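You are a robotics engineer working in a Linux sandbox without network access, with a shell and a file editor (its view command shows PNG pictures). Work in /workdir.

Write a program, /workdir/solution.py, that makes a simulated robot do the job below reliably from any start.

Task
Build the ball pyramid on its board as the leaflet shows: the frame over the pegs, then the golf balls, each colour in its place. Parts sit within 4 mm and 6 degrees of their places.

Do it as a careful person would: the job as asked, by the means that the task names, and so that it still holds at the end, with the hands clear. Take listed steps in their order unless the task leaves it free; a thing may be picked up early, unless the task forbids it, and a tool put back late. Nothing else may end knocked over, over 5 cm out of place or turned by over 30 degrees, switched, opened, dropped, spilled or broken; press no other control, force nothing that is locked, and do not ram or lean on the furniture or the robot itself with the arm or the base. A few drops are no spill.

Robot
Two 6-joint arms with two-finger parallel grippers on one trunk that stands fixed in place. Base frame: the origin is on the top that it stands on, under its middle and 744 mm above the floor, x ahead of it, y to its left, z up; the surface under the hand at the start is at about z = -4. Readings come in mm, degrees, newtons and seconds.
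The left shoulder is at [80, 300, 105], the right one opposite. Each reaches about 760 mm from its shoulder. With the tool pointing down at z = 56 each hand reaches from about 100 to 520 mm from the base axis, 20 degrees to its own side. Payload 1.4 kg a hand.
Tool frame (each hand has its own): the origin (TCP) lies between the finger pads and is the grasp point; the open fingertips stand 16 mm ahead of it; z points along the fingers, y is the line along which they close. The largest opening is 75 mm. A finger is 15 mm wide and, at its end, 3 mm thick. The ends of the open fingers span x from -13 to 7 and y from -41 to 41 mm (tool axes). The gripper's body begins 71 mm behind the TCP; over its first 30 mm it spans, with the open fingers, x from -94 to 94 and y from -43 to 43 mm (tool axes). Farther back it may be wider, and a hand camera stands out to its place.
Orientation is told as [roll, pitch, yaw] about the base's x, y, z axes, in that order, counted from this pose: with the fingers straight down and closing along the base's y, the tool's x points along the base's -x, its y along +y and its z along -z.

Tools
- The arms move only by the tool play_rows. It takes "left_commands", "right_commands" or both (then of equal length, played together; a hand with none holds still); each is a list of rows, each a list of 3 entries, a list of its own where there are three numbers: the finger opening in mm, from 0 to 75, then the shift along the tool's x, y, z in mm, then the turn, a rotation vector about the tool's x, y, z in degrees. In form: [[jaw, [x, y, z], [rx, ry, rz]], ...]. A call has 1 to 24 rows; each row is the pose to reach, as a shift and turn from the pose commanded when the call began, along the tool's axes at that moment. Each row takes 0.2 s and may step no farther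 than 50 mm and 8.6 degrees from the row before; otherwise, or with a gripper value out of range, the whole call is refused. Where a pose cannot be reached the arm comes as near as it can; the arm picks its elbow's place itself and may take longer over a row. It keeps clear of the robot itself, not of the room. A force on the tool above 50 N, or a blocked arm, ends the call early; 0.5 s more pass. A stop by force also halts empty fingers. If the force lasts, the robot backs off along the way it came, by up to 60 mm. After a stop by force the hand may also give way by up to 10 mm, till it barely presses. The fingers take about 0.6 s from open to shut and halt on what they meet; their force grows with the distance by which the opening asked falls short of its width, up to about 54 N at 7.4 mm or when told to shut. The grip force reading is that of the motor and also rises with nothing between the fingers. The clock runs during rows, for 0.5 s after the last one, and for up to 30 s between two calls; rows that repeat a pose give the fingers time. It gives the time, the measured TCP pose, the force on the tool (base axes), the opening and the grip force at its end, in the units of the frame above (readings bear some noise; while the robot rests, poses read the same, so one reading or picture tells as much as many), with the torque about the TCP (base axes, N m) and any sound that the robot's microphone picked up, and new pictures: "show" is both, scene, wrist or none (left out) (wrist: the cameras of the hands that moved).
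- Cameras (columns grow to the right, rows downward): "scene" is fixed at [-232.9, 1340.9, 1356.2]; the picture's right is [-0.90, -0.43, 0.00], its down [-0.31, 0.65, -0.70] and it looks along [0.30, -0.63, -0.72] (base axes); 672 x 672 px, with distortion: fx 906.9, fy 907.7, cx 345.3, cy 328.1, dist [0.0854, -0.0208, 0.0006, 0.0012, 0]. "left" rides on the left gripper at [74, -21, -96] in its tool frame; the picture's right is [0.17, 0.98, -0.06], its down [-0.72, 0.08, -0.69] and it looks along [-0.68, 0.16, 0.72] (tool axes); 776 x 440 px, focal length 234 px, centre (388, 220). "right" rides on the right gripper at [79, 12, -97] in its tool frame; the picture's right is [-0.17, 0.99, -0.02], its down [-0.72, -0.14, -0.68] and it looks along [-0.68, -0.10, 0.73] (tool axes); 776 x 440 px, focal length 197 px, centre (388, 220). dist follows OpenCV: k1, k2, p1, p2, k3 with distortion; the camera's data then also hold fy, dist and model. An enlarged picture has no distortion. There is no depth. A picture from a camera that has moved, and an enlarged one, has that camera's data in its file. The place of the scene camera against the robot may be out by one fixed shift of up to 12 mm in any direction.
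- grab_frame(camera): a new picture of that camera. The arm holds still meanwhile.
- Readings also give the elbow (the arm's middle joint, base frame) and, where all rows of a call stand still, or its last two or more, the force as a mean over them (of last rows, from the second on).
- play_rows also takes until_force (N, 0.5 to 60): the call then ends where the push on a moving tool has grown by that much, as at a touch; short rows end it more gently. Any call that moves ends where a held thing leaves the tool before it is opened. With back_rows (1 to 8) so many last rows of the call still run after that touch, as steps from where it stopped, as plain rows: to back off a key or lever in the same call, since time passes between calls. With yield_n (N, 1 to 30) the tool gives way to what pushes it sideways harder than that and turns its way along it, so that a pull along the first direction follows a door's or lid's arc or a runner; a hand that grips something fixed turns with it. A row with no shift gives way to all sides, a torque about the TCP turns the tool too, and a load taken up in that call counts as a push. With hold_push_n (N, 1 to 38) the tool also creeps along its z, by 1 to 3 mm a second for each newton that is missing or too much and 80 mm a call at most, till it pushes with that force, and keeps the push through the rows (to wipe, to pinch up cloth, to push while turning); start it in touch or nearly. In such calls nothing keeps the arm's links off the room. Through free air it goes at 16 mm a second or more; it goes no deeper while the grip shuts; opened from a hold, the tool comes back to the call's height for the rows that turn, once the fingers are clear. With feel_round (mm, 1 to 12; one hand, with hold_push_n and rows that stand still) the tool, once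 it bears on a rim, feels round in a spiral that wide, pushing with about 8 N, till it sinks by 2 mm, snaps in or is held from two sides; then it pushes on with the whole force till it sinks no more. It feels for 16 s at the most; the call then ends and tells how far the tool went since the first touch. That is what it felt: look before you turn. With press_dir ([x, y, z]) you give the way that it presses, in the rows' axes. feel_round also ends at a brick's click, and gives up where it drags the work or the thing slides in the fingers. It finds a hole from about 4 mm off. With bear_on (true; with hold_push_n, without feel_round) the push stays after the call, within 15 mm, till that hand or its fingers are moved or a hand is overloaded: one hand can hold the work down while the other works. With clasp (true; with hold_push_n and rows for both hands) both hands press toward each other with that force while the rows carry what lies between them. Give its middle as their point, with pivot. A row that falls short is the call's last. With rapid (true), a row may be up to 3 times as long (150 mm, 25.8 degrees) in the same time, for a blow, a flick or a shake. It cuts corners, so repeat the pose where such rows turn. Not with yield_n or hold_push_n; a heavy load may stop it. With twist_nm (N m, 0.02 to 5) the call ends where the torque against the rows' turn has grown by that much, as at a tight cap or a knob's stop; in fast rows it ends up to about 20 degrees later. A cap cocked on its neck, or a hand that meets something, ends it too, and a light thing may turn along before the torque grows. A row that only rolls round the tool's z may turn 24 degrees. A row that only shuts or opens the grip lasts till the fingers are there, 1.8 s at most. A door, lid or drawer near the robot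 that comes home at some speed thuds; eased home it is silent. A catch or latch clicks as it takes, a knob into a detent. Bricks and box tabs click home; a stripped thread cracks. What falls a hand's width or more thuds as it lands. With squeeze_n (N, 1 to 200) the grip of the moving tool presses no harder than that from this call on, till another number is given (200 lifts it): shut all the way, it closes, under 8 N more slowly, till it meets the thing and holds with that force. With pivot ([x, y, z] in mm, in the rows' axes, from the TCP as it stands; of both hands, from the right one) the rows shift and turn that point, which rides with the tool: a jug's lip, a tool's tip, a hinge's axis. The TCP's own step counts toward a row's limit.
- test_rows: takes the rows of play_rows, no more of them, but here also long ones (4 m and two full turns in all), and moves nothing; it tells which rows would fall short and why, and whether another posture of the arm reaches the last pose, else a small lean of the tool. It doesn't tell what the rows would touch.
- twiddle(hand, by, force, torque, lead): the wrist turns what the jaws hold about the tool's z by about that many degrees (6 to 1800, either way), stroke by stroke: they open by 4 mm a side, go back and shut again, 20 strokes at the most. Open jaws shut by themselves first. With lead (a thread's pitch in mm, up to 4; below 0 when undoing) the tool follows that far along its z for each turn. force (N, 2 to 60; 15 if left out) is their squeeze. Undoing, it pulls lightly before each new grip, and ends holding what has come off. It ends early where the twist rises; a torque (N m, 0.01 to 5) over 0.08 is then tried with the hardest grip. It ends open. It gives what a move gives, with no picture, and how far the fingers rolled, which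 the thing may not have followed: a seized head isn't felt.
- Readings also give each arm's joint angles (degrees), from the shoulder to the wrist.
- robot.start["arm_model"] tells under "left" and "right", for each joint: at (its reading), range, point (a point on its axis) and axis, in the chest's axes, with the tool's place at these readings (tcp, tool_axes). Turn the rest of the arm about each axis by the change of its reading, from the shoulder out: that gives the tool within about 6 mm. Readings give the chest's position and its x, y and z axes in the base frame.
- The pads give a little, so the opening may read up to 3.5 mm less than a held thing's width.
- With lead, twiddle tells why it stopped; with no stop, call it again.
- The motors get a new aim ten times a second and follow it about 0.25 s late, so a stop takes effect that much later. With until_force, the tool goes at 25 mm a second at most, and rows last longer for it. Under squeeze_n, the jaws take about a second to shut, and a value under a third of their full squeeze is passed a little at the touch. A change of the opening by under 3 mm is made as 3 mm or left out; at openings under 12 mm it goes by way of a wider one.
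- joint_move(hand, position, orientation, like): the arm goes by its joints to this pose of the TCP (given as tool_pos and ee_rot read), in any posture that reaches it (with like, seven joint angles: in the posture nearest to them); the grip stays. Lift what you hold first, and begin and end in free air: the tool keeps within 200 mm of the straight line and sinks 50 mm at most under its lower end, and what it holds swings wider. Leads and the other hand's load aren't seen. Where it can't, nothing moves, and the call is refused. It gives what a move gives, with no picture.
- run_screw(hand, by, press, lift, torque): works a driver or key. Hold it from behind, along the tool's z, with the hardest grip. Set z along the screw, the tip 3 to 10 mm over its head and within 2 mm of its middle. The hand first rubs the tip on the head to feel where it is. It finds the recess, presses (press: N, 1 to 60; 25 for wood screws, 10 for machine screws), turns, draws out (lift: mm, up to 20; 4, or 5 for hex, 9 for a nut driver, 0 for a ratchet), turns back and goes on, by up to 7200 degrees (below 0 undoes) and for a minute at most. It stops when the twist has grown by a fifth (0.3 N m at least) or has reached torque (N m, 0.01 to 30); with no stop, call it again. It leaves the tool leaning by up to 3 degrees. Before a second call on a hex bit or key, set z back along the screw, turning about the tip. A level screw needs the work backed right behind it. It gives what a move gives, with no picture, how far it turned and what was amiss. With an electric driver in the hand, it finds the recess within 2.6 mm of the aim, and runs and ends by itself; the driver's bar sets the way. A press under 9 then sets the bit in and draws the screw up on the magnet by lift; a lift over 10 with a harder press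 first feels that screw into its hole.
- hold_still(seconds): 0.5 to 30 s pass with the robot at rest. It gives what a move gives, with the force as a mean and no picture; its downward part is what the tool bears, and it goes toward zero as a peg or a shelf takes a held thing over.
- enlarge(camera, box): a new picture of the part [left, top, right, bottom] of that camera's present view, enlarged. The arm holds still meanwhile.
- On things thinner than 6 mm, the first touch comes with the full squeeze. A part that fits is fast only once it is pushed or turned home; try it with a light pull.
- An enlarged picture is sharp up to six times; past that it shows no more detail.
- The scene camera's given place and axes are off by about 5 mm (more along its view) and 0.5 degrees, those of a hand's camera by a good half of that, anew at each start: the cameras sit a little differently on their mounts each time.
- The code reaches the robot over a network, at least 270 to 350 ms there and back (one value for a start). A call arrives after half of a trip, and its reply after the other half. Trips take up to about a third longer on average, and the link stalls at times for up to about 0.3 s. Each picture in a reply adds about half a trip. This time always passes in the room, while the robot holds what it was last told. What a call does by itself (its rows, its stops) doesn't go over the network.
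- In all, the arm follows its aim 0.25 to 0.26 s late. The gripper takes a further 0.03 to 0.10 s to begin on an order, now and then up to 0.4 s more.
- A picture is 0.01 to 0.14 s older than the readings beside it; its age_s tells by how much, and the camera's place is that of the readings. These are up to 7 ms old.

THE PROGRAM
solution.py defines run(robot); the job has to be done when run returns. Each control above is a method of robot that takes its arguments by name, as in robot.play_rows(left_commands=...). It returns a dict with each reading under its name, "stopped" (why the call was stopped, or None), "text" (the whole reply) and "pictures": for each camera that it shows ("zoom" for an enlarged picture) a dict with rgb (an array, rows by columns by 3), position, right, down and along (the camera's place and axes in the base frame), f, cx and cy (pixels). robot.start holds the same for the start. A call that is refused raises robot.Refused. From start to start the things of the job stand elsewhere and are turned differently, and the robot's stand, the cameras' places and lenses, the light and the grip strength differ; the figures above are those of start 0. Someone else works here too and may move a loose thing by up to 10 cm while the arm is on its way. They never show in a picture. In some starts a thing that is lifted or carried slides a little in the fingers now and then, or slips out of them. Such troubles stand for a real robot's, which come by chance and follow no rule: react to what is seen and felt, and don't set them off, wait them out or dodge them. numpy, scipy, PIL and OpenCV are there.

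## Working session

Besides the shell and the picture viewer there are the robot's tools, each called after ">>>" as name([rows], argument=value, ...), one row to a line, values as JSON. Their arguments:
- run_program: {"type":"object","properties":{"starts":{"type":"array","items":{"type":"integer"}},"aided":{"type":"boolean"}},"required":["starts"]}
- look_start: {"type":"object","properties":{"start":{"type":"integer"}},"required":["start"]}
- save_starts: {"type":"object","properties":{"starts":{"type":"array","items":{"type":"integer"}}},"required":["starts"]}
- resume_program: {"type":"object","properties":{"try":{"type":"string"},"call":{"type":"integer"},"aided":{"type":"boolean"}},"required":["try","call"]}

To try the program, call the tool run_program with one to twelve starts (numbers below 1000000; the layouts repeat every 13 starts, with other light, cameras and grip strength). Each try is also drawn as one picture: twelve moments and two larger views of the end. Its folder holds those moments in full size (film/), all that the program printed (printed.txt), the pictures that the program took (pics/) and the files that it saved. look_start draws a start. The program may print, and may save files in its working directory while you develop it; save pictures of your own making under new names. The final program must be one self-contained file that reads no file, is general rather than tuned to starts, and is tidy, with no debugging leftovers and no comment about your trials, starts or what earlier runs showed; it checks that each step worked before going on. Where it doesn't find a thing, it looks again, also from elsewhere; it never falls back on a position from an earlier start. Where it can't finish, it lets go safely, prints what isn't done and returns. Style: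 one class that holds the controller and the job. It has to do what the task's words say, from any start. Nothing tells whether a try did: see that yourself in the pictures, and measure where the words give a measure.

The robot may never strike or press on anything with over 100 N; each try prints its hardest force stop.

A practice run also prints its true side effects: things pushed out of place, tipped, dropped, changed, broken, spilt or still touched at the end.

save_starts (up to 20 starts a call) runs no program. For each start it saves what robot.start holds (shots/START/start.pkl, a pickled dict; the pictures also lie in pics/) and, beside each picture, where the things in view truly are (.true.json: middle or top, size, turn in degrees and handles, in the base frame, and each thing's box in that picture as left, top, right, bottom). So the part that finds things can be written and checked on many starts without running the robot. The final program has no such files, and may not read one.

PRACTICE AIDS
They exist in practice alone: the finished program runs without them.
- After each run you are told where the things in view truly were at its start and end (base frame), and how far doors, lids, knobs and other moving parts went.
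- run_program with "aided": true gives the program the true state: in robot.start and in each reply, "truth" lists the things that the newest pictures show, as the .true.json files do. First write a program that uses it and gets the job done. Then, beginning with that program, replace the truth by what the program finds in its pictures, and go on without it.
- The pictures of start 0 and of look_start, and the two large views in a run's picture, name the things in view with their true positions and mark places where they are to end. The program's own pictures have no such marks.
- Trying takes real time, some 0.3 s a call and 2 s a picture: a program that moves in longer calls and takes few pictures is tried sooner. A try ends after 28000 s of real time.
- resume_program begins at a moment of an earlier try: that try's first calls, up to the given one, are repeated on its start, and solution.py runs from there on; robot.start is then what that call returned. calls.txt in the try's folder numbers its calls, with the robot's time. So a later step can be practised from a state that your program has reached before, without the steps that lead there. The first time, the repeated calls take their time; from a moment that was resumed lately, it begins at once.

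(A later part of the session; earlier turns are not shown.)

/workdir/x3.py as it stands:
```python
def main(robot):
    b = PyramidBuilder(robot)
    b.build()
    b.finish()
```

>>> run_program(starts=[58,59,60,63,64,66,67,69], aided=true)

```text
start 58: the program ran to its end; ended at 1027 s after 410 calls; force stops 0; side effects: none; picture: runs/015_start58/film.png
truly, at the start (base frame, mm): pyramid board middle [303.0, -251.0, 13.0], turned -177.0 degrees; dark rail middle [335.0, -116.0, 2.0], turned 3.0 degrees; light rail middle [428.0, -412.0, 2.0], turned 15.0 degrees; dark rail middle [353.0, -26.0, 2.0], turned 7.0 degrees; light rail middle [293.0, -495.0, 2.0], turned 11.0 degrees; orange golf ball middle [109.0, -156.0, 14.0], turned -120.0 degrees; white golf ball middle [347.0, -554.0, 19.0], turned -54.0 degrees; orange golf ball middle [555.0, 123.0, 14.0], turned -13.0 degrees; white golf ball middle [567.0, -627.0, 14.0], turned -38.0 degrees; white golf ball middle [495.0, -187.0, 14.0], turned -157.0 degrees; white golf ball middle [290.0, -568.0, 19.0], turned 49.0 degrees; orange golf ball middle [106.0, 179.0, 14.0], turned 36.0 degrees; white golf ball middle [155.0, -421.0, 14.0], turned -13.0 degrees; orange golf ball middle [529.0, -473.0, 14.0], turned -137.0 degrees; yellow golf ball middle [162.0, -24.0, 14.0], turned 89.0 degrees; yellow golf ball middle [156.0, -698.0, 14.0], turned 64.0 degrees
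truly, at the end (base frame, mm): pyramid board middle [303.0, -251.0, 13.0], turned -177.0 degrees; dark rail middle [389.0, -258.0, 22.0], turned 92.0 degrees; light rail middle [300.0, -182.0, 23.0], turned 3.0 degrees; dark rail middle [218.0, -265.0, 22.0], turned 93.0 degrees; light rail middle [307.0, -341.0, 23.0], turned 3.0 degrees; orange golf ball middle [262.0, -307.0, 29.0], turned 162.0 degrees; white golf ball middle [347.0, -259.0, 29.0], turned -61.0 degrees; orange golf ball middle [258.0, -220.0, 29.0], turned -39.0 degrees; white golf ball middle [304.0, -261.0, 29.0], turned 2.0 degrees; white golf ball middle [306.0, -305.0, 29.0], turned 166.0 degrees; white golf ball middle [260.0, -263.0, 29.0], turned 77.0 degrees; orange golf ball middle [345.0, -216.0, 29.0], turned -65.0 degrees; white golf ball middle [302.0, -218.0, 29.0], turned 58.0 degrees; orange golf ball middle [349.0, -303.0, 29.0], turned -116.0 degrees; yellow golf ball middle [281.0, -241.0, 55.0], turned -141.0 degrees; yellow golf ball middle [326.0, -282.0, 55.0], turned 28.0 degrees
The pyramid is built.

start 59: the program ran to its end; ended at 1182 s after 446 calls; force stops 0; side effects: none; picture: runs/015_start59/film.png
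truly, at the start (base frame, mm): pyramid board middle [255.0, 229.0, 16.0], turned -88.0 degrees; dark rail middle [343.0, 383.0, 3.0], turned -13.0 degrees; light rail middle [270.0, 82.0, 3.0], turned -3.0 degrees; dark rail middle [285.0, 445.0, 3.0], turned -3.0 degrees; light rail middle [260.0, 11.0, 3.0], turned -4.0 degrees; orange golf ball middle [116.0, 429.0, 17.0], turned -5.0 degrees; white golf ball middle [323.0, -300.0, 17.0], turned 134.0 degrees; orange golf ball middle [380.0, 697.0, 17.0], turned 152.0 degrees; white golf ball middle [555.0, -56.0, 17.0], turned -167.0 degrees; white golf ball middle [116.0, 651.0, 17.0], turned -24.0 degrees; white golf ball middle [246.0, -90.0, 22.0], turned -95.0 degrees; orange golf ball middle [207.0, 678.0, 17.0], turned 12.0 degrees; white golf ball middle [99.0, 3.0, 17.0], turned 27.0 degrees; orange golf ball middle [468.0, 13.0, 17.0], turned -38.0 degrees; yellow golf ball middle [573.0, 572.0, 17.0], turned -163.0 degrees; yellow golf ball middle [65.0, -105.0, 17.0], turned 155.0 degrees
truly, at the end (base frame, mm): pyramid board middle [255.0, 229.0, 16.0], turned -88.0 degrees; dark rail middle [262.0, 324.0, 26.0], turned 2.0 degrees; light rail middle [354.0, 232.0, 26.0], turned -88.0 degrees; dark rail middle [270.0, 135.0, 26.0], turned 2.0 degrees; light rail middle [179.0, 225.0, 26.0], turned -88.0 degrees; orange golf ball middle [316.0, 183.0, 34.0], turned -63.0 degrees; white golf ball middle [266.0, 229.0, 34.0], turned -151.0 degrees; orange golf ball middle [216.0, 275.0, 34.0], turned 152.0 degrees; white golf ball middle [268.0, 181.0, 34.0], turned -129.0 degrees; white golf ball middle [314.0, 231.0, 34.0], turned -136.0 degrees; white golf ball middle [218.0, 227.0, 34.0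], turned -44.0 degrees; orange golf ball middle [312.0, 279.0, 34.0], turned -16.0 degrees; white golf ball middle [264.0, 277.0, 34.0], turned 140.0 degrees; orange golf ball middle [220.0, 179.0, 34.0], turned -129.0 degrees; yellow golf ball middle [241.0, 252.0, 63.0], turned -51.0 degrees; yellow golf ball middle [289.0, 254.0, 63.0], turned -104.0 degrees
The pyramid is built.

start 60: the program ran to its end; ended at 1130 s after 436 calls; force stops 0; side effects: none; picture: runs/015_start60/film.png
truly, at the start (base frame, mm): pyramid board middle [282.0, -275.0, 11.0], turned -99.0 degrees; dark rail middle [295.0, -101.0, -2.0], turned -16.0 degrees; light rail middle [184.0, -430.0, -2.0], turned 171.0 degrees; dark rail middle [129.0, 135.0, -2.0], turned 75.0 degrees; light rail middle [314.0, -489.0, -2.0], turned -4.0 degrees; orange golf ball middle [411.0, 162.0, 12.0], turned -8.0 degrees; white golf ball middle [321.0, -569.0, 17.0], turned -171.0 degrees; orange golf ball middle [43.0, -105.0, 12.0], turned 175.0 degrees; white golf ball middle [292.0, -741.0, 12.0], turned 9.0 degrees; white golf ball middle [313.0, 174.0, 12.0], turned 155.0 degrees; white golf ball middle [137.0, -508.0, 12.0], turned 172.0 degrees; orange golf ball middle [306.0, -37.0, 12.0], turned -42.0 degrees; white golf ball middle [518.0, -671.0, 12.0], turned -147.0 degrees; orange golf ball middle [448.0, -320.0, 12.0], turned 11.0 degrees; yellow golf ball middle [477.0, -83.0, 12.0], turned 109.0 degrees; yellow golf ball middle [35.0, -505.0, 12.0], turned -157.0 degrees
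truly, at the end (base frame, mm): pyramid board middle [282.0, -275.0, 11.0], turned -99.0 degrees; dark rail middle [279.0, -367.0, 20.0], turned -9.0 degrees; light rail middle [376.0, -290.0, 20.0], turned -99.0 degrees; dark rail middle [306.0, -187.0, 20.0], turned -9.0 degrees; light rail middle [210.0, -264.0, 20.0], turned 81.0 degrees; orange golf ball middle [345.0, -238.0, 28.0], turned -31.0 degrees; white golf ball middle [300.0, -231.0, 28.0], turned -71.0 degrees; orange golf ball middle [332.0, -329.0, 28.0], turned 78.0 degrees; white golf ball middle [293.0, -277.0, 28.0], turned 114.0 degrees; white golf ball middle [247.0, -270.0, 28.0], turned 81.0 degrees; white golf ball middle [286.0, -322.0, 28.0], turned 178.0 degrees; orange golf ball middle [240.0, -315.0, 28.0], turned -138.0 degrees; white golf ball middle [339.0, -283.0, 28.0], turned -101.0 degrees; orange golf ball middle [254.0, -224.0, 28.0], turned 138.0 degrees; yellow golf ball middle [319.0, -257.0, 55.0], turned 78.0 degrees; yellow golf ball middle [273.0, -250.0, 55.0], turned -52.0 degrees
The pyramid is built.

start 63: the program ran to its end; ended at 2147 s after 772 calls; force stops 0; side effects: none; picture: runs/015_start63/film.png
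truly, at the start (base frame, mm): pyramid board middle [342.0, -273.0, 16.0], turned -90.0 degrees; dark rail middle [327.0, -95.0, 4.0], turned 12.0 degrees; light rail middle [367.0, -419.0, 4.0], turned 9.0 degrees; dark rail middle [323.0, -21.0, 4.0], turned 7.0 degrees; light rail middle [361.0, -463.0, 4.0], turned 7.0 degrees; orange golf ball middle [254.0, 252.0, 16.0], turned 49.0 degrees; white golf ball middle [512.0, -241.0, 16.0], turned 115.0 degrees; white golf ball middle [178.0, -89.0, 16.0], turned -169.0 degrees; white golf ball middle [98.0, -447.0, 16.0], turned 66.0 degrees; orange golf ball middle [501.0, -16.0, 16.0], turned -173.0 degrees; white golf ball middle [331.0, -612.0, 21.0], turned -94.0 degrees; orange golf ball middle [528.0, -349.0, 16.0], turned 149.0 degrees; yellow golf ball middle [609.0, 56.0, 16.0], turned 12.0 degrees; yellow golf ball middle [654.0, -633.0, 16.0], turned -119.0 degrees; yellow golf ball middle [397.0, 207.0, 16.0], turned -78.0 degrees; yellow golf ball middle [510.0, -429.0, 16.0], turned -165.0 degrees
truly, at the end (base frame, mm): pyramid board middle [342.0, -273.0, 16.0], turned -90.0 degrees; dark rail middle [351.0, -189.0, 24.0], turned 0.0 degrees; light rail middle [274.0, -274.0, 24.0], turned 90.0 degrees; dark rail middle [353.0, -357.0, 24.0], turned 0.0 degrees; light rail middle [430.0, -273.0, 24.0], turned 90.0 degrees; orange golf ball middle [395.0, -230.0, 31.0], turned 27.0 degrees; white golf ball middle [352.0, -316.0, 31.0], turned 37.0 degrees; orange golf ball middle [395.0, -316.0, 31.0], turned 163.0 degrees; white golf ball middle [309.0, -273.0, 31.0], turned -174.0 degrees; white golf ball middle [352.0, -230.0, 31.0], turned -160.0 degrees; orange golf ball middle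 [310.0, -316.0, 31.0], turned 112.0 degrees; white golf ball middle [352.0, -273.0, 31.0], turned -39.0 degrees; orange golf ball middle [309.0, -231.0, 31.0], turned -162.0 degrees; yellow golf ball middle [373.0, -252.0, 57.0], turned 19.0 degrees; yellow golf ball middle [374.0, -294.0, 57.0], turned -127.0 degrees; yellow golf ball middle [331.0, -295.0, 57.0], turned -160.0 degrees
Not in place: yellow ball, pink ball

start 64: the program ran to its end; ended at 1012 s after 371 calls; force stops 0; side effects: bp orange was dropped, not set down; picture: runs/015_start64/film.png
truly, at the start (base frame, mm): pyramid board middle [263.0, 290.0, 14.0], turned -82.0 degrees; dark rail middle [241.0, 449.0, 2.0], turned -5.0 degrees; light rail middle [228.0, 100.0, 2.0], turned 175.0 degrees; dark rail middle [283.0, 485.0, 2.0], turned -7.0 degrees; light rail middle [249.0, 30.0, 2.0], turned 7.0 degrees; orange golf ball middle [94.0, 429.0, 15.0], turned -20.0 degrees; white golf ball middle [317.0, -34.0, 20.0], turned -3.0 degrees; orange golf ball middle [27.0, 705.0, 15.0], turned 171.0 degrees; white golf ball middle [441.0, 158.0, 15.0], turned -163.0 degrees; white golf ball middle [436.0, 440.0, 15.0], turned -14.0 degrees; white golf ball middle [146.0, -123.0, 15.0], turned 13.0 degrees; orange golf ball middle [556.0, 573.0, 15.0], turned 94.0 degrees; white golf ball middle [476.0, -195.0, 15.0], turned -157.0 degrees; orange golf ball middle [464.0, 74.0, 15.0], turned -130.0 degrees; yellow golf ball middle [468.0, 530.0, 15.0], turned -68.0 degrees; yellow golf ball middle [314.0, -222.0, 15.0], turned 145.0 degrees
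truly, at the end (base frame, mm): pyramid board middle [263.0, 290.0, 14.0], turned -82.0 degrees; dark rail middle [285.0, 203.0, 23.0], turned 8.0 degrees; light rail middle [355.0, 303.0, 23.0], turned 98.0 degrees; dark rail middle [262.0, 380.0, 23.0], turned 8.0 degrees; light rail middle [192.0, 280.0, 23.0], turned -82.0 degrees; orange golf ball middle [235.0, 240.0, 30.0], turned -88.0 degrees; white golf ball middle [229.0, 285.0, 30.0], turned 68.0 degrees; orange golf ball middle [325.0, 253.0, 30.0], turned 43.0 degrees; white golf ball middle [268.0, 336.0, 30.0], turned -65.0 degrees; white golf ball middle [280.0, 247.0, 30.0], turned -72.0 degrees; white golf ball middle [319.0, 297.0, 30.0], turned 32.0 degrees; orange golf ball middle [312.0, 342.0, 30.0], turned 112.0 degrees; white golf ball middle [274.0, 291.0, 30.0], turned -122.0 degrees; orange golf ball middle [223.0, 330.0, 30.0], turned -55.0 degrees; yellow golf ball middle [248.0, 311.0, 58.0], turned -50.0 degrees; yellow golf ball middle [293.0, 317.0, 58.0], turned -125.0 degrees
The pyramid is built.

start 66: the program ran to its end; ended at 1905 s after 669 calls; force stops 0; side effects: bp yellow on the floor; picture: runs/015_start66/film.png
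truly, at the start (base frame, mm): pyramid board middle [345.0, -126.0, 16.0], turned -85.0 degrees; dark rail middle [109.0, -126.0, 4.0], turned -88.0 degrees; light rail middle [452.0, -319.0, 4.0], turned 173.0 degrees; dark rail middle [286.0, 88.0, 4.0], turned 6.0 degrees; light rail middle [285.0, 37.0, 4.0], turned 179.0 degrees; orange golf ball middle [264.0, 328.0, 17.0], turned -173.0 degrees; orange golf ball middle [377.0, 176.0, 22.0], turned -174.0 degrees; white golf ball middle [269.0, -610.0, 17.0], turned -178.0 degrees; white golf ball middle [103.0, 15.0, 17.0], turned -145.0 degrees; white golf ball middle [633.0, -381.0, 17.0], turned -92.0 degrees; orange golf ball middle [398.0, 390.0, 17.0], turned -25.0 degrees; white golf ball middle [487.0, -559.0, 17.0], turned 0.0 degrees; orange golf ball middle [514.0, -232.0, 17.0], turned 90.0 degrees; yellow golf ball middle [71.0, 161.0, 17.0], turned 84.0 degrees; yellow golf ball middle [322.0, -280.0, 17.0], turned -84.0 degrees; yellow golf ball middle [477.0, 104.0, 17.0], turned 28.0 degrees
truly, at the end (base frame, mm): pyramid board middle [345.0, -126.0, 16.0], turned -85.0 degrees; light rail middle [274.0, -131.0, 26.0], turned -85.0 degrees; dark rail middle [363.0, -214.0, 25.0], turned 5.0 degrees; light rail middle [437.0, -118.0, 26.0], turned 95.0 degrees; white golf ball middle [311.0, -129.0, 33.0], turned 51.0 degrees; orange golf ball middle [404.0, -166.0, 33.0], turned 74.0 degrees; orange golf ball middle [397.0, -76.0, 33.0], turned -7.0 degrees; white golf ball middle [400.0, -121.0, 33.0], turned 94.0 degrees; orange golf ball middle [314.0, -174.0, 33.0], turned 107.0 degrees; yellow golf ball middle [380.0, -146.0, 60.0], turned -7.0 degrees; yellow golf ball middle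 [376.0, -101.0, 60.0], turned -22.0 degrees; yellow golf ball middle [335.0, -149.0, 60.0], turned 71.0 degrees; pink golf ball middle [514.0, 208.0, 17.0], turned 163.0 degrees; ball holder middle [396.0, -451.0, 2.0], turned 96.0 degrees; ball holder middle [344.0, 212.0, 2.0], turned -88.0 degrees
Not in place: yellow ball, pink ball

start 67: the program ran to its end; ended at 1116 s after 428 calls; force stops 0; side effects: none; picture: runs/015_start67/film.png
truly, at the start (base frame, mm): pyramid board middle [298.0, 186.0, 12.0], turned -94.0 degrees; dark rail middle [348.0, 336.0, 0.0], turned -9.0 degrees; light rail middle [192.0, 49.0, 0.0], turned -3.0 degrees; dark rail middle [284.0, 441.0, 0.0], turned -4.0 degrees; light rail middle [301.0, -13.0, 0.0], turned -4.0 degrees; orange golf ball middle [473.0, 338.0, 13.0], turned 32.0 degrees; white golf ball middle [134.0, -38.0, 13.0], turned -19.0 degrees; orange golf ball middle [179.0, 376.0, 13.0], turned 8.0 degrees; white golf ball middle [26.0, 153.0, 13.0], turned -29.0 degrees; white golf ball middle [555.0, 582.0, 13.0], turned -3.0 degrees; white golf ball middle [246.0, -262.0, 13.0], turned 145.0 degrees; orange golf ball middle [332.0, 696.0, 13.0], turned 152.0 degrees; white golf ball middle [325.0, -141.0, 18.0], turned -80.0 degrees; orange golf ball middle [420.0, -265.0, 13.0], turned 3.0 degrees; yellow golf ball middle [151.0, 491.0, 13.0], turned 139.0 degrees; yellow golf ball middle [518.0, -105.0, 13.0], turned 57.0 degrees
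truly, at the end (base frame, mm): pyramid board middle [298.0, 186.0, 12.0], turned -94.0 degrees; dark rail middle [302.0, 99.0, 21.0], turned -4.0 degrees; light rail middle [387.0, 180.0, 21.0], turned 86.0 degrees; dark rail middle [314.0, 272.0, 21.0], turned -4.0 degrees; light rail middle [228.0, 190.0, 21.0], turned 86.0 degrees; orange golf ball middle [267.0, 232.0, 28.0], turned 57.0 degrees; white golf ball middle [352.0, 182.0, 28.0], turned 45.0 degrees; orange golf ball middle [355.0, 226.0, 28.0], turned -125.0 degrees; white golf ball middle [311.0, 229.0, 28.0], turned -19.0 degrees; white golf ball middle [308.0, 185.0, 28.0], turned -67.0 degrees; white golf ball middle [305.0, 142.0, 28.0], turned -165.0 degrees; orange golf ball middle [349.0, 139.0, 28.0], turned 55.0 degrees; white golf ball middle [264.0, 188.0, 28.0], turned -51.0 degrees; orange golf ball middle [261.0, 145.0, 28.0], turned -26.0 degrees; yellow golf ball middle [288.0, 209.0, 54.0], turned 85.0 degrees; yellow golf ball middle [331.0, 206.0, 54.0], turned 97.0 degrees
The pyramid is built.

start 69: the program ran to its end; ended at 1129 s after 435 calls; force stops 0; side effects: none; picture: runs/015_start69/film.png
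truly, at the start (base frame, mm): pyramid board middle [294.0, -269.0, 18.0], turned -90.0 degrees; dark rail middle [300.0, -109.0, 5.0], turned -9.0 degrees; light rail middle [408.0, -55.0, 5.0], turned -174.0 degrees; dark rail middle [337.0, -428.0, 5.0], turned 10.0 degrees; light rail middle [356.0, -498.0, 5.0], turned -6.0 degrees; orange golf ball middle [71.0, -142.0, 19.0], turned -130.0 degrees; white golf ball middle [500.0, -498.0, 19.0], turned 127.0 degrees; orange golf ball middle [486.0, -153.0, 19.0], turned -110.0 degrees; white golf ball middle [542.0, -684.0, 19.0], turned -79.0 degrees; white golf ball middle [145.0, 104.0, 19.0], turned -41.0 degrees; white golf ball middle [111.0, -630.0, 19.0], turned -86.0 degrees; orange golf ball middle [559.0, 82.0, 19.0], turned 14.0 degrees; white golf ball middle [477.0, -362.0, 19.0], turned 101.0 degrees; orange golf ball middle [600.0, -579.0, 19.0], turned 131.0 degrees; yellow golf ball middle [213.0, 187.0, 19.0], turned 173.0 degrees; yellow golf ball middle [36.0, -572.0, 19.0], turned -14.0 degrees
truly, at the end (base frame, mm): pyramid board middle [294.0, -269.0, 18.0], turned -90.0 degrees; dark rail middle [306.0, -172.0, 28.0], turned 0.0 degrees; light rail middle [394.0, -269.0, 28.0], turned 90.0 degrees; dark rail middle [305.0, -367.0, 28.0], turned 0.0 degrees; light rail middle [216.0, -268.0, 28.0], turned -90.0 degrees; orange golf ball middle [256.0, -318.0, 36.0], turned 132.0 degrees; white golf ball middle [306.0, -220.0, 36.0], turned -124.0 degrees; orange golf ball middle [257.0, -220.0, 36.0], turned -80.0 degrees; white golf ball middle [306.0, -269.0, 36.0], turned -44.0 degrees; white golf ball middle [256.0, -269.0, 36.0], turned -107.0 degrees; white golf ball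 middle [355.0, -269.0, 36.0], turned 1.0 degrees; orange golf ball middle [355.0, -319.0, 36.0], turned -24.0 degrees; white golf ball middle [306.0, -319.0, 36.0], turned 73.0 degrees; orange golf ball middle [355.0, -220.0, 36.0], turned 176.0 degrees; yellow golf ball middle [331.0, -245.0, 66.0], turned 89.0 degrees; yellow golf ball middle [281.0, -244.0, 66.0], turned 122.0 degrees
The pyramid is built.
```

```bash
cd /workdir && ls && cat build.sh && wc -l src/*.py
```

```text
an.py
build.sh
cal0.py
dev.py
e1.py
e2.py
e3.py
ed.py
fit0.py
kin.py
mon.py
n.sh
pics
py
runs
shots
solution.py
src
start0
t_board.py
t_cal.py
t_cal2.py
t_col.py
t_det.py
t_fing.py
t_fp.py
t_hue.py
t_leaf.py
t_lib.py
t_mv.py
t_plan.py
t_rail.py
t_true.py
t_txt.py
t_wb.py
t_x.py
tab.py
v
x1.py
x2.py
x3.py
x4.py
x5.py
x6.py
#!/bin/sh
# build.sh [extra files appended, e.g. dev.py x3.py]; with none: the final program, #DEV lines stripped
if [ $# -gt 0 ]; then cat src/*.py "$@" > solution.py; else cat src/*.py | grep -v '#DEV$' > solution.py; fi
  429 src/10_head.py
  203 src/20_pictures.py
   92 src/30_moving.py
  366 src/40_seeing.py
  193 src/50_planning.py
  367 src/60_job.py
 1650 total
```

```bash
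cd /workdir && ls runs | tail -30 && ls runs/015_start63 && cat n.sh && wc runs/015_start63/notes.txt && cat runs/015_start63/printed.txt | tail -20
```

```text
011_start36
012_start1
012_start2
012_start3
013_start39
013_start40
013_start41
013_start43
013_start44
013_start45
013_start46
013_start47
013_start50
013_start51
014_start52
014_start53
014_start54
014_start55
014_start56
014_start57
014_start61
014_start62
015_start58
015_start59
015_start60
015_start63
015_start64
015_start66
015_start67
015_start69
cal.pkl
calls.txt
film
film.png
log.pkl
notes.txt
pics
printed.txt
solution.py
#!/bin/sh
# n.sh run_dir first last : notes between two calls, without the routine lines
awk -v a=$2 -v b=$3 '/^\[[0-9]+ [0-9]+s\]/{n=substr($1,2)+0; if(n>=a&&n<=b)print}' runs/$1/notes.txt | grep -v "${4:-glide\|  board\|  rail}" | sed 's/array(//g;s/np.float64//g;s/  */ /g' | cut -c1-170
  432  5075 29039 runs/015_start63/notes.txt
Not in place: yellow ball, pink ball
```

```bash
cd /workdir && cat src/10_head.py
```

```text
"""Build the ball pyramid: two dark rails, two light rails, then fourteen golf balls.

The hand cameras survey the table from above and each arm calibrates itself on the board.
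Every part is then picked and placed under the eye of the hand's camera; what only the far
arm can reach is first set down between the arms.

Lengths are in mm and angles in degrees.  A pose is a 4 x 4 matrix, in the base frame unless
its name says otherwise.  Sizes of things are nominal: the true scale is measured.
"""
import collections
import functools
import itertools
from types import SimpleNamespace as Record

import cv2
import numpy as np
from numpy.linalg import inv, norm
from scipy.optimize import least_squares
from scipy.spatial.transform import Rotation

# The robot.  Joint angles are counted so that both arms share one model.
SIDE = {"left": 1, "right": -1}
SHOULDER = np.array([60.0, 300.0, 105.0])
SHOULDER_OUT, UPPER_ARM, FOREARM, ELBOW_BEND = 20.0, 264.0, 252.25, 13.76
WRIST, HAND = 74.0, np.array([44.0, 0.0, 166.3])
JOINT_LOW = np.array([-146, -86, 38, -87, -86, -117.0])
JOINT_HIGH = np.array([146, 116, 173, 87, 86, 117.0])
FULL_STRETCH = 502.0
FINGERTIP, NARROW = 16.0, 14.0
TOOL_DOWN = np.diag([-1.0, 1.0, -1.0, 1.0])
TABLE_GUESS = -4.0
RISE, ROOM, NEAR = 27.0, 6.0, 300.0
EASY, PATIENCE, HANDOVER = 12.0, 16, (330, 0)

# Postures of the left arm; MIRROR turns them into those of the right one.
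MIRROR = {"left": np.ones(6), "right": np.array([-1, 1, 1, 1, -1, -1])}
PARKED = np.array([60, -20, 95, 85, 0, 0])
SURVEY = np.array([0, -12, 90, 85, 25, -112])
SURVEY_SWINGS, SURVEY_OFFSETS = (-88, -50, -12, 26, 64), (0, 19, -19, 10)
SWING = np.eye(6)[0]

# An arm's faults: six joint offsets, the sag of three joints, the turn and shift of its camera,
# and the turn and shift of its foot.  Together they leave the TCP about true in mid reach.
FAULT_MEAN = np.r_[np.zeros(6), 0.3, 0.1, 0.3, np.zeros(6), 0, -0.6, 0, np.zeros(3)]
FAULT_SPREAD = np.repeat([0.5, 2.5, 0.2, 0.3, 3.0, 0.4, 15.0], 3)
MID_REACH = np.array([0, 25, 75, 80, 0, 0])
BACKLASH, FRICTION = np.array([0.15, 0, 0, 0, 0.08, 0]), 0.22

# The things.  The board's origin is the top of its middle hole; its name plate lies towards -y.
BALL, PITCH, BOARD_THICK, BOARD_HIGH = 21.3, 45.9, 20.0, 21.5
PEG_X, PEG_Y, PEG_HIGH = 89.7, 82.7, 21.0
RAIL_HOLE = {"dark": PEG_Y, "light": PEG_X}
RAIL_WIDE, RAIL_HIGH, TRAY_HIGH = 20.0, 16.0, 10.0
SHEET_WIDE, SHEET_LONG, SHEET_SLOPE = 420.0, 297.0, 59.0
BALL_COLOURS = ("white", "orange", "yellow", "pink")

ROLLS = (0, 90, 180, -90)
# The rolls at which a rail is laid down, by the roll it had: from these it tips towards upright.
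TIPPING = {0: (0,), 90: (33, -33), 180: (117, -117)}

# How far a guess at a rail that lies on other things may be off, about and along its axes.
ASLANT = (6, 4, 3, 10, 8, 8)

# Least and greatest hue, saturation and brightness (that of the table is 1).
COLOURS = {"table": ((85, 0.11, 0.2), (180, 0.6, 1.9)),
           "white": ((-60, 0.0, 0.85), (300, 0.34, 9)),
           "orange": ((7, 0.48, 0.7), (43, 1, 9)),
           "yellow": ((43, 0.38, 0.7), (85, 1, 9)),
           "pink": ((-45, 0.28, 0.7), (7, 1, 9)),
           "dark": ((-15, 0.12, 0.3), (50, 0.7, 1.5)),
           "light": ((26, 0.0, 1.1), (300, 0.48, 9))}
TABLE_TINT = np.array([0.77, 1.0, 0.81])

# The grid on which the table is mapped: rows run along y, columns along x.
CELL = 2.5
GRID = np.stack(np.meshgrid(np.arange(-150, 850, CELL), np.arange(-1000, 1000, CELL)), -1)


# ---------------------------------------------------------------- geometry

def shift(x, y, z):
    pose = np.eye(4)
    pose[:3, 3] = x, y, z
    return pose


def turn(x, y, z):
    """The pose that turns by this rotation vector."""
    pose = np.eye(4)
    pose[:3, :3] = cv2.Rodrigues(np.radians([x, y, z]))[0]
    return pose


def twist(pose):
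    """A pose as its rotation vector and its shift."""
    return np.r_[Rotation.from_matrix(pose[:3, :3]).as_rotvec(degrees=True), pose[:3, 3]]


def untwist(six):
    return shift(*six[3:]) @ turn(*six[:3])


def apart(first, second):
    """The angle and the distance between two poses."""
    return norm(twist(inv(first) @ second).reshape(2, 3), axis=1)


def between(first, second, part):
    return first @ untwist(part * twist(inv(first) @ second))


def apply(pose, points):
    return np.asarray(points, float) @ pose[:3, :3].T + pose[:3, 3]


def unit(vectors):
    return vectors / (norm(vectors, axis=-1, keepdims=True) + 1e-12)


def circle(count):
    angles = np.arange(count) * 2 * np.pi / count
    return np.c_[np.cos(angles), np.sin(angles), np.zeros(count)]


def spokes(axes, count):
    """Unit vectors all round each axis, at right angles to it."""
    first = unit(np.cross(axes, [1, 0, 0.01]))
    return circle(count)[:, :2] @ np.stack([first, np.cross(unit(axes), first)], axis=-2)


def corners(*spans):
    return np.array(list(itertools.product(*spans)), float)


def solid(pose, half=(0, 0, 0), radius=0.0):
    """A box of these half sizes, grown by a radius."""
    return inv(pose), np.array(half, float), radius


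def rod(start, end, radius):
    along = np.subtract(end, start)
    pose = shift(*(start + along / 2))
    pose[:3, :3] = np.linalg.svd(along[None])[2].T
    return solid(pose, (norm(along) / 2, 0, 0), radius)


def thinned(solids, by):
    return [(to_local, half, radius - by) for to_local, half, radius in solids]


def distance(points, solids):
    """Signed distance from each point to the nearest solid."""
    flat = np.asarray(points, np.float32).reshape(-1, 3).T
    nearest = np.full(flat.shape[1], 1e3, np.float32)
    for to_local, half, radius in solids:
        to_local = to_local.astype(np.float32)
        out = abs(to_local[:3, :3] @ flat + to_local[:3, 3:]) - np.float32(half)[:, None]
        to_box = np.sqrt((np.maximum(out, 0) ** 2).sum(0)) + np.minimum(out.max(0), 0)
        nearest = np.minimum(nearest, to_box - radius)
    return nearest.reshape(np.shape(points)[:-1])


def hidden(eye, points, solids):
    """Which points have one of the solids between them and the eye."""
    blocked = np.zeros(len(points), bool)
    way, length = unit(eye - points), norm(eye - points, axis=1)
    for to_local, half, radius in solids:
        start, along = apply(to_local, points), way @ to_local[:3, :3].T + 1e-9
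        if half.any():
            walls = (np.array([[[-1]], [[1]]]) * (half + radius - 0.3) - start) / along
            enters, leaves = np.maximum(walls.min(0).max(1), 0), walls.max(0).min(1)
            blocked |= (enters < leaves) & (leaves < length)
        else:
            closest = np.clip(-(start * along).sum(1), 0, length)[:, None]
            blocked |= norm(start + closest * along, axis=1) < radius - 0.3
    return blocked


# ---------------------------------------------------------------- the arms

def arm_frames(hand, q):
    """Poses of the shoulder, the elbow, the two wrist joints and the tool."""
    shoulder = shift(*SHOULDER * [1, SIDE[hand], 1]) @ turn(0, 0, q[0]) @ shift(SHOULDER_OUT, 0, 0)
    elbow = shoulder @ turn(0, q[1], 0) @ shift(0, 0, UPPER_ARM)
    wrist = elbow @ turn(0, q[2] - ELBOW_BEND, 0) @ shift(0, 0, FOREARM)
    palm = wrist @ turn(0, q[3] + ELBOW_BEND, 0) @ shift(0, 0, WRIST)
    tool = palm @ turn(-q[4], 0, 0) @ turn(0, 0, -q[5]) @ shift(*HAND)
    return shoulder, elbow, wrist, palm, tool


def forward(hand, q):
    return arm_frames(hand, q)[-1]


def inverse(hand, tool):
    """Joint angles for a tool pose; beyond the reach the elbow comes out straight."""
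    palm = apply(tool, -HAND) - SHOULDER * [1, SIDE[hand], 1]
    swing = np.arctan2(palm[1], palm[0])
    axes = turn(0, 0, -np.degrees(swing)) @ tool
    pitch = np.arctan2(axes[0, 2], axes[2, 2]) % (2 * np.pi)
    yaw = np.arcsin(np.clip(axes[1, 2], -1, 1))
    rest = turn(np.degrees(yaw), 0, 0) @ turn(0, -np.degrees(pitch), 0) @ axes
    out = np.hypot(*palm[:2]) - SHOULDER_OUT - WRIST * np.sin(pitch)
    up = palm[2] - WRIST * np.cos(pitch)
    cosine = (out ** 2 + up ** 2 - UPPER_ARM ** 2 - FOREARM ** 2) / (2 * UPPER_ARM * FOREARM)
    bend = np.arccos(np.clip(cosine, -1, 1))
    lift = np.arctan2(out, up) - np.arctan2(FOREARM * np.sin(bend),
                                            UPPER_ARM + FOREARM * np.cos(bend))
    elbow = bend + np.radians(ELBOW_BEND)
    roll = -np.arctan2(rest[1, 0], rest[0, 0])
    return np.degrees([swing, lift, elbow, pitch - lift - elbow, yaw, roll])


def joint_room(q):
    return min((q - JOINT_LOW).min(), (JOINT_HIGH - q).min())


def joint_error(faults, q):
    """True minus read joint angles: fixed offsets, and sag under the arm's weight."""
    upper, fore, hand = np.sin(np.radians(np.cumsum(q[1:4]) - [0, ELBOW_BEND, 0]))
    loads = np.array([upper + 0.55 * fore + 0.14 * hand, fore + 0.25 * hand, hand])
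    return faults[:6] + np.r_[0, faults[6:9] * loads, 0, 0]


def foot_error(hand, faults):
    shoulder = SHOULDER * [1, SIDE[hand], 1]
    return shift(*shoulder) @ untwist(faults[15:]) @ shift(*-shoulder)


def true_tool(hand, faults, q):
    return foot_error(hand, faults) @ forward(hand, q + joint_error(faults, q))


def true_camera(shot, faults):
    return true_tool(shot.hand, faults, shot.q) @ shot.mount @ untwist(faults[9:15])


def gripper_hulls(jaw):
    """Corners of the convex pieces of the gripper, in the tool frame."""
    sections = ((FINGERTIP, -5, 3), (-7, -25, 6.5), (-35, -50, 18), (-56, -97, 26), (-72, -97, 26))
    hulls = [corners((-97, 9), (-44, 44), (-66, -92)), corners((-97, -14), (-30, 30), (-92, -150))]
    for side, pair in itertools.product((-1, 1), zip(sections, sections[1:])):
        hulls.append(np.array([[(back, 7)[i], side * (jaw / 2 + j * thick), z]
                               for i in (0, 1) for j in (0, 1) for z, back, thick in pair]))
    return hulls


@functools.lru_cache(maxsize=None)
def gripper_points(jaw):
    """Points over the gripper, closest together at the fingertips."""
    points = []
    for hull in gripper_hulls(jaw):
        counts = (5, 2, 7) if hull[:, 2].max() > 0 else (5, 2 if hull[0, 2] > -60 else 4, 3)
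        blend = [np.linspace([1, 0], [0, 1], count) for count in counts]
        points.append(np.einsum("ai,bj,ck,ijkx->abcx", *blend, hull.reshape(2, 2, 2, 3)))
    return np.unique(np.vstack([part.reshape(-1, 3) for part in points]).round(2), axis=0)


def arm_solids(hand, q):
    """An arm's foot plate, column, upper arm, forearm, wrist and hand."""
    shoulder, elbow, wrist, palm, tool = (frame[:3, 3] for frame in arm_frames(hand, q))
    foot = SHOULDER * [1, SIDE[hand], 0]
    return [solid(shift(*foot), (38, 102, 14)), rod(foot, shoulder, 51), rod(shoulder, elbow, 44),
            rod(elbow, wrist, 55), rod(wrist, palm, 60), rod(palm, (palm + 2 * tool) / 3, 80)]


def mast_solids():
    return [rod(np.zeros(3), (0, 0, 45), 52), rod(np.array([8, 0, 0]), (-153, 0, 541), 37),
            solid(shift(-100, 0, 640), radius=90)]


def guard_solids():
    """The room round its feet into which the robot won't take a hand."""
    return [solid(shift(*SHOULDER * [1, side, 0]), (29, 100, 39), 15) for side in SIDE.values()]


# ---------------------------------------------------------------- the things

def leaflet_steps():
    """The places on the board in the leaflet's order, as (kind, nominal pose)."""
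    low, rise = 15.1, 27.6
    steps = [("dark", shift(s * PEG_X, 0, RAIL_HIGH / 2) @ turn(0, 0, 90)) for s in (1, -1)]
    steps += [("light", shift(0, s * PEG_Y, RAIL_HIGH / 2)) for s in (1, -1)]
    square = corners((1, -1), (1, -1))
    layers = (("white", [(0, 0), (0, 1), (1, 0), (-1, 0), (0, -1)], 0), ("orange", square, 0),
              ("yellow", square / 2, 1), ("pink", [(0, 0)], 2))
    return steps + [(kind, shift(x * PITCH, y * PITCH, low + layer * rise))
                    for kind, cells, layer in layers for x, y in cells]


def shape(kind):
    """A thing's solids as (middle, half sizes, radius)."""
    if kind in BALL_COLOURS:
        return [((0, 0, 0), (0, 0, 0), BALL)]
    if kind in RAIL_HOLE:
        tab = 4 if kind == "light" else -4
        return [((0, 0, 0), (RAIL_HOLE[kind] - 10.4, 10, 8), 0),
                ((0, 0, tab), (RAIL_HOLE[kind] + 10, 10, 4), 0)]
    if kind == "leaflet":
        return [((SHEET_LONG / 2, 0, -20), (SHEET_LONG / 2, SHEET_WIDE / 2, 20), 0)]
    pegs = corners((-PEG_X, PEG_X), (-PEG_Y, PEG_Y), (PEG_HIGH / 2,))
    return [((0, -11, -10), (104.7, 107.7, 10), 0)] + [(peg, (2, 2, 8.5), 2) for peg in pegs]


def moved(thing, pose):
    return Record(kind=thing.kind, scale=thing.scale, pose=pose)


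def slid(pose, eye, height):
    """A pose moved along the line of sight to this height."""
    sight = pose[:3, 3] - eye
    return shift(*sight * (height - pose[2, 3]) / sight[2]) @ pose


def lying(middle, along):
    """The pose whose x axis has this direction and whose y axis is level."""
    yaw, slope = np.degrees([np.arctan2(along[1], along[0]), np.arcsin(unit(along)[2])])
    return shift(*middle) @ turn(0, 0, yaw) @ turn(0, -slope, 0)


def without(things, thing):
    return [other for other in things if other is not thing]


def solids_of(things):
    return [solid(thing.pose @ shift(*np.multiply(middle, thing.scale)),
                  np.multiply(half, thing.scale), radius * thing.scale)
            for thing in things for middle, half, radius in shape(thing.kind)]


def core(thing):
    """Points down the middle of a ball or a rail, and how far the thing reaches round them."""
    half, radius = (RAIL_HOLE[thing.kind], RAIL_WIDE / 2) if thing.kind in RAIL_HOLE else (0, BALL)
    line = np.linspace([-half, 0, 0], [half, 0, 0], 17)
    return apply(thing.pose, thing.scale * line), thing.scale * radius


def extent(thing, axis):
    """The size of a ball, or of a rail's cross-section, along an axis of its pose's frame."""
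    if thing.kind in BALL_COLOURS:
        return thing.scale * 2 * BALL
    return thing.scale * abs(thing.pose[axis, 1:3]) @ (RAIL_WIDE, RAIL_HIGH)


def rolled(thing):
    """How far a rail is rolled from upright, to the nearest face; 0 for a ball."""
    quarters = round(np.arctan2(*thing.pose[2, 1:3]) * 2 / np.pi)
    return ROLLS[quarters] if thing.kind in RAIL_HOLE else 0


def squared(rail, slope=1):
    """A rail's pose, rolled onto the nearest face and with this share of its slope."""
    return lying(rail.pose[:3, 3], rail.pose[:3, 0] * [1, 1, slope]) @ turn(rolled(rail), 0, 0)


def overlap(first, second):
    """How deep one ball or rail lies in another, as a share of its thickness."""
    points, radius = core(first)
    return np.median(radius - distance(points, solids_of([second]))) / (2 * radius)


def gap(thing, others):
    """The room between a ball or a rail and other things."""
    points, radius = core(thing)
    return distance(points, solids_of(without(others, thing))).min() - radius


def misplacement(thing, pose):
    """How far each end of a rail, or a ball's middle, lies from where it would in this pose."""
    return (core(thing)[0] - core(moved(thing, pose))[0])[[0, -1]]


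def line_edge(start, end, step=4.0):
    along = np.subtract(end, start)
    count = max(2, int(norm(along) / step))
    parts = (np.arange(count)[:, None] + 0.5) / count
    return np.hstack([start + parts * along, np.tile(unit(along), (count, 1))])


def round_edge(middle, radius, count):
    return np.hstack([middle + radius * circle(count), np.cross([0, 0, 1], circle(count))])


@functools.lru_cache(maxsize=None)
def sharp_edges(kind):
    """Points on the edges of an angular thing, each followed by the edge's direction."""
    if kind == "board":
        holes = corners((-PITCH, 0, PITCH), (-PITCH, 0, PITCH), (0,))
        edges = [round_edge(hole, 14.8, 20) for hole in holes]
        for z in (0, -BOARD_THICK):
            edges += [line_edge((-96, y, z), (96, y, z), 5) for y in (-118.7, 96.7)]
            edges += [line_edge((x, -110, z), (x, 88, z), 5) for x in (-104.7, 104.7)]
        return np.vstack(edges)
    if kind == "leaflet":
        sheet = corners((0, SHEET_LONG), (-SHEET_WIDE / 2, SHEET_WIDE / 2), (0,))[[0, 1, 3, 2, 0]]
        return np.vstack([line_edge(start, end, 10) for start, end in zip(sheet, sheet[1:])])
    hole, up = RAIL_HOLE[kind], -1 if kind == "light" else 1
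    half = [(hole + 10, -8 * up), (hole + 10, 0), (hole - 10.4, 0), (hole - 10.4, 8 * up)]
    profile = half + [(-x, z) for x, z in reversed(half)]
    edges = [round_edge(middle, 4.6, 16) for middle in corners((-hole, hole), (0,), (0, -8 * up))]
    for (x0, z0), (x1, z1) in zip(profile, profile[1:] + profile[:1]):
        edges += [line_edge((x0, y, z0), (x1, y, z1)) for y in (-10, 10)]
        edges.append(line_edge((x0, -9, z0), (x0, 9, z0), 2.5))
    return np.vstack(edges)


def outline(thing, eye):
    """The edges that a thing may show to the eye, with their directions."""
    if thing.kind not in BALL_COLOURS:
        edges = sharp_edges(thing.kind)
        return np.hstack([apply(thing.pose, thing.scale * edges[:, :3]),
                          edges[:, 3:] @ thing.pose[:3, :3].T])
    sight, radius = thing.pose[:3, 3] - eye, thing.scale * BALL
    shrink = max(0.1, 1 - (radius / norm(sight)) ** 2)
    rim = eye + shrink * sight + radius * np.sqrt(shrink) * spokes(sight, 48)
    return np.hstack([rim, np.cross(unit(sight), spokes(sight, 48))])


def face(thing, eye):
    """Points on the side that a ball or a rail turns to the eye, well inside its outline."""
    if thing.kind in BALL_COLOURS:
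        toward = unit(eye - thing.pose[:3, 3])
        rings = [unit(toward + slope * spokes(toward, 16)) for slope in (0.3, 0.7, 1.2)]
        return thing.pose[:3, 3] + thing.scale * BALL * np.vstack(rings)
    top = (RAIL_WIDE if rolled(thing) % 180 else RAIL_HIGH) / 2
    points = thing.scale * corners(range(-65, 66, 5), (-5, 0, 5), (top,))
    return apply(thing.pose @ turn(-rolled(thing), 0, 0), points)
```

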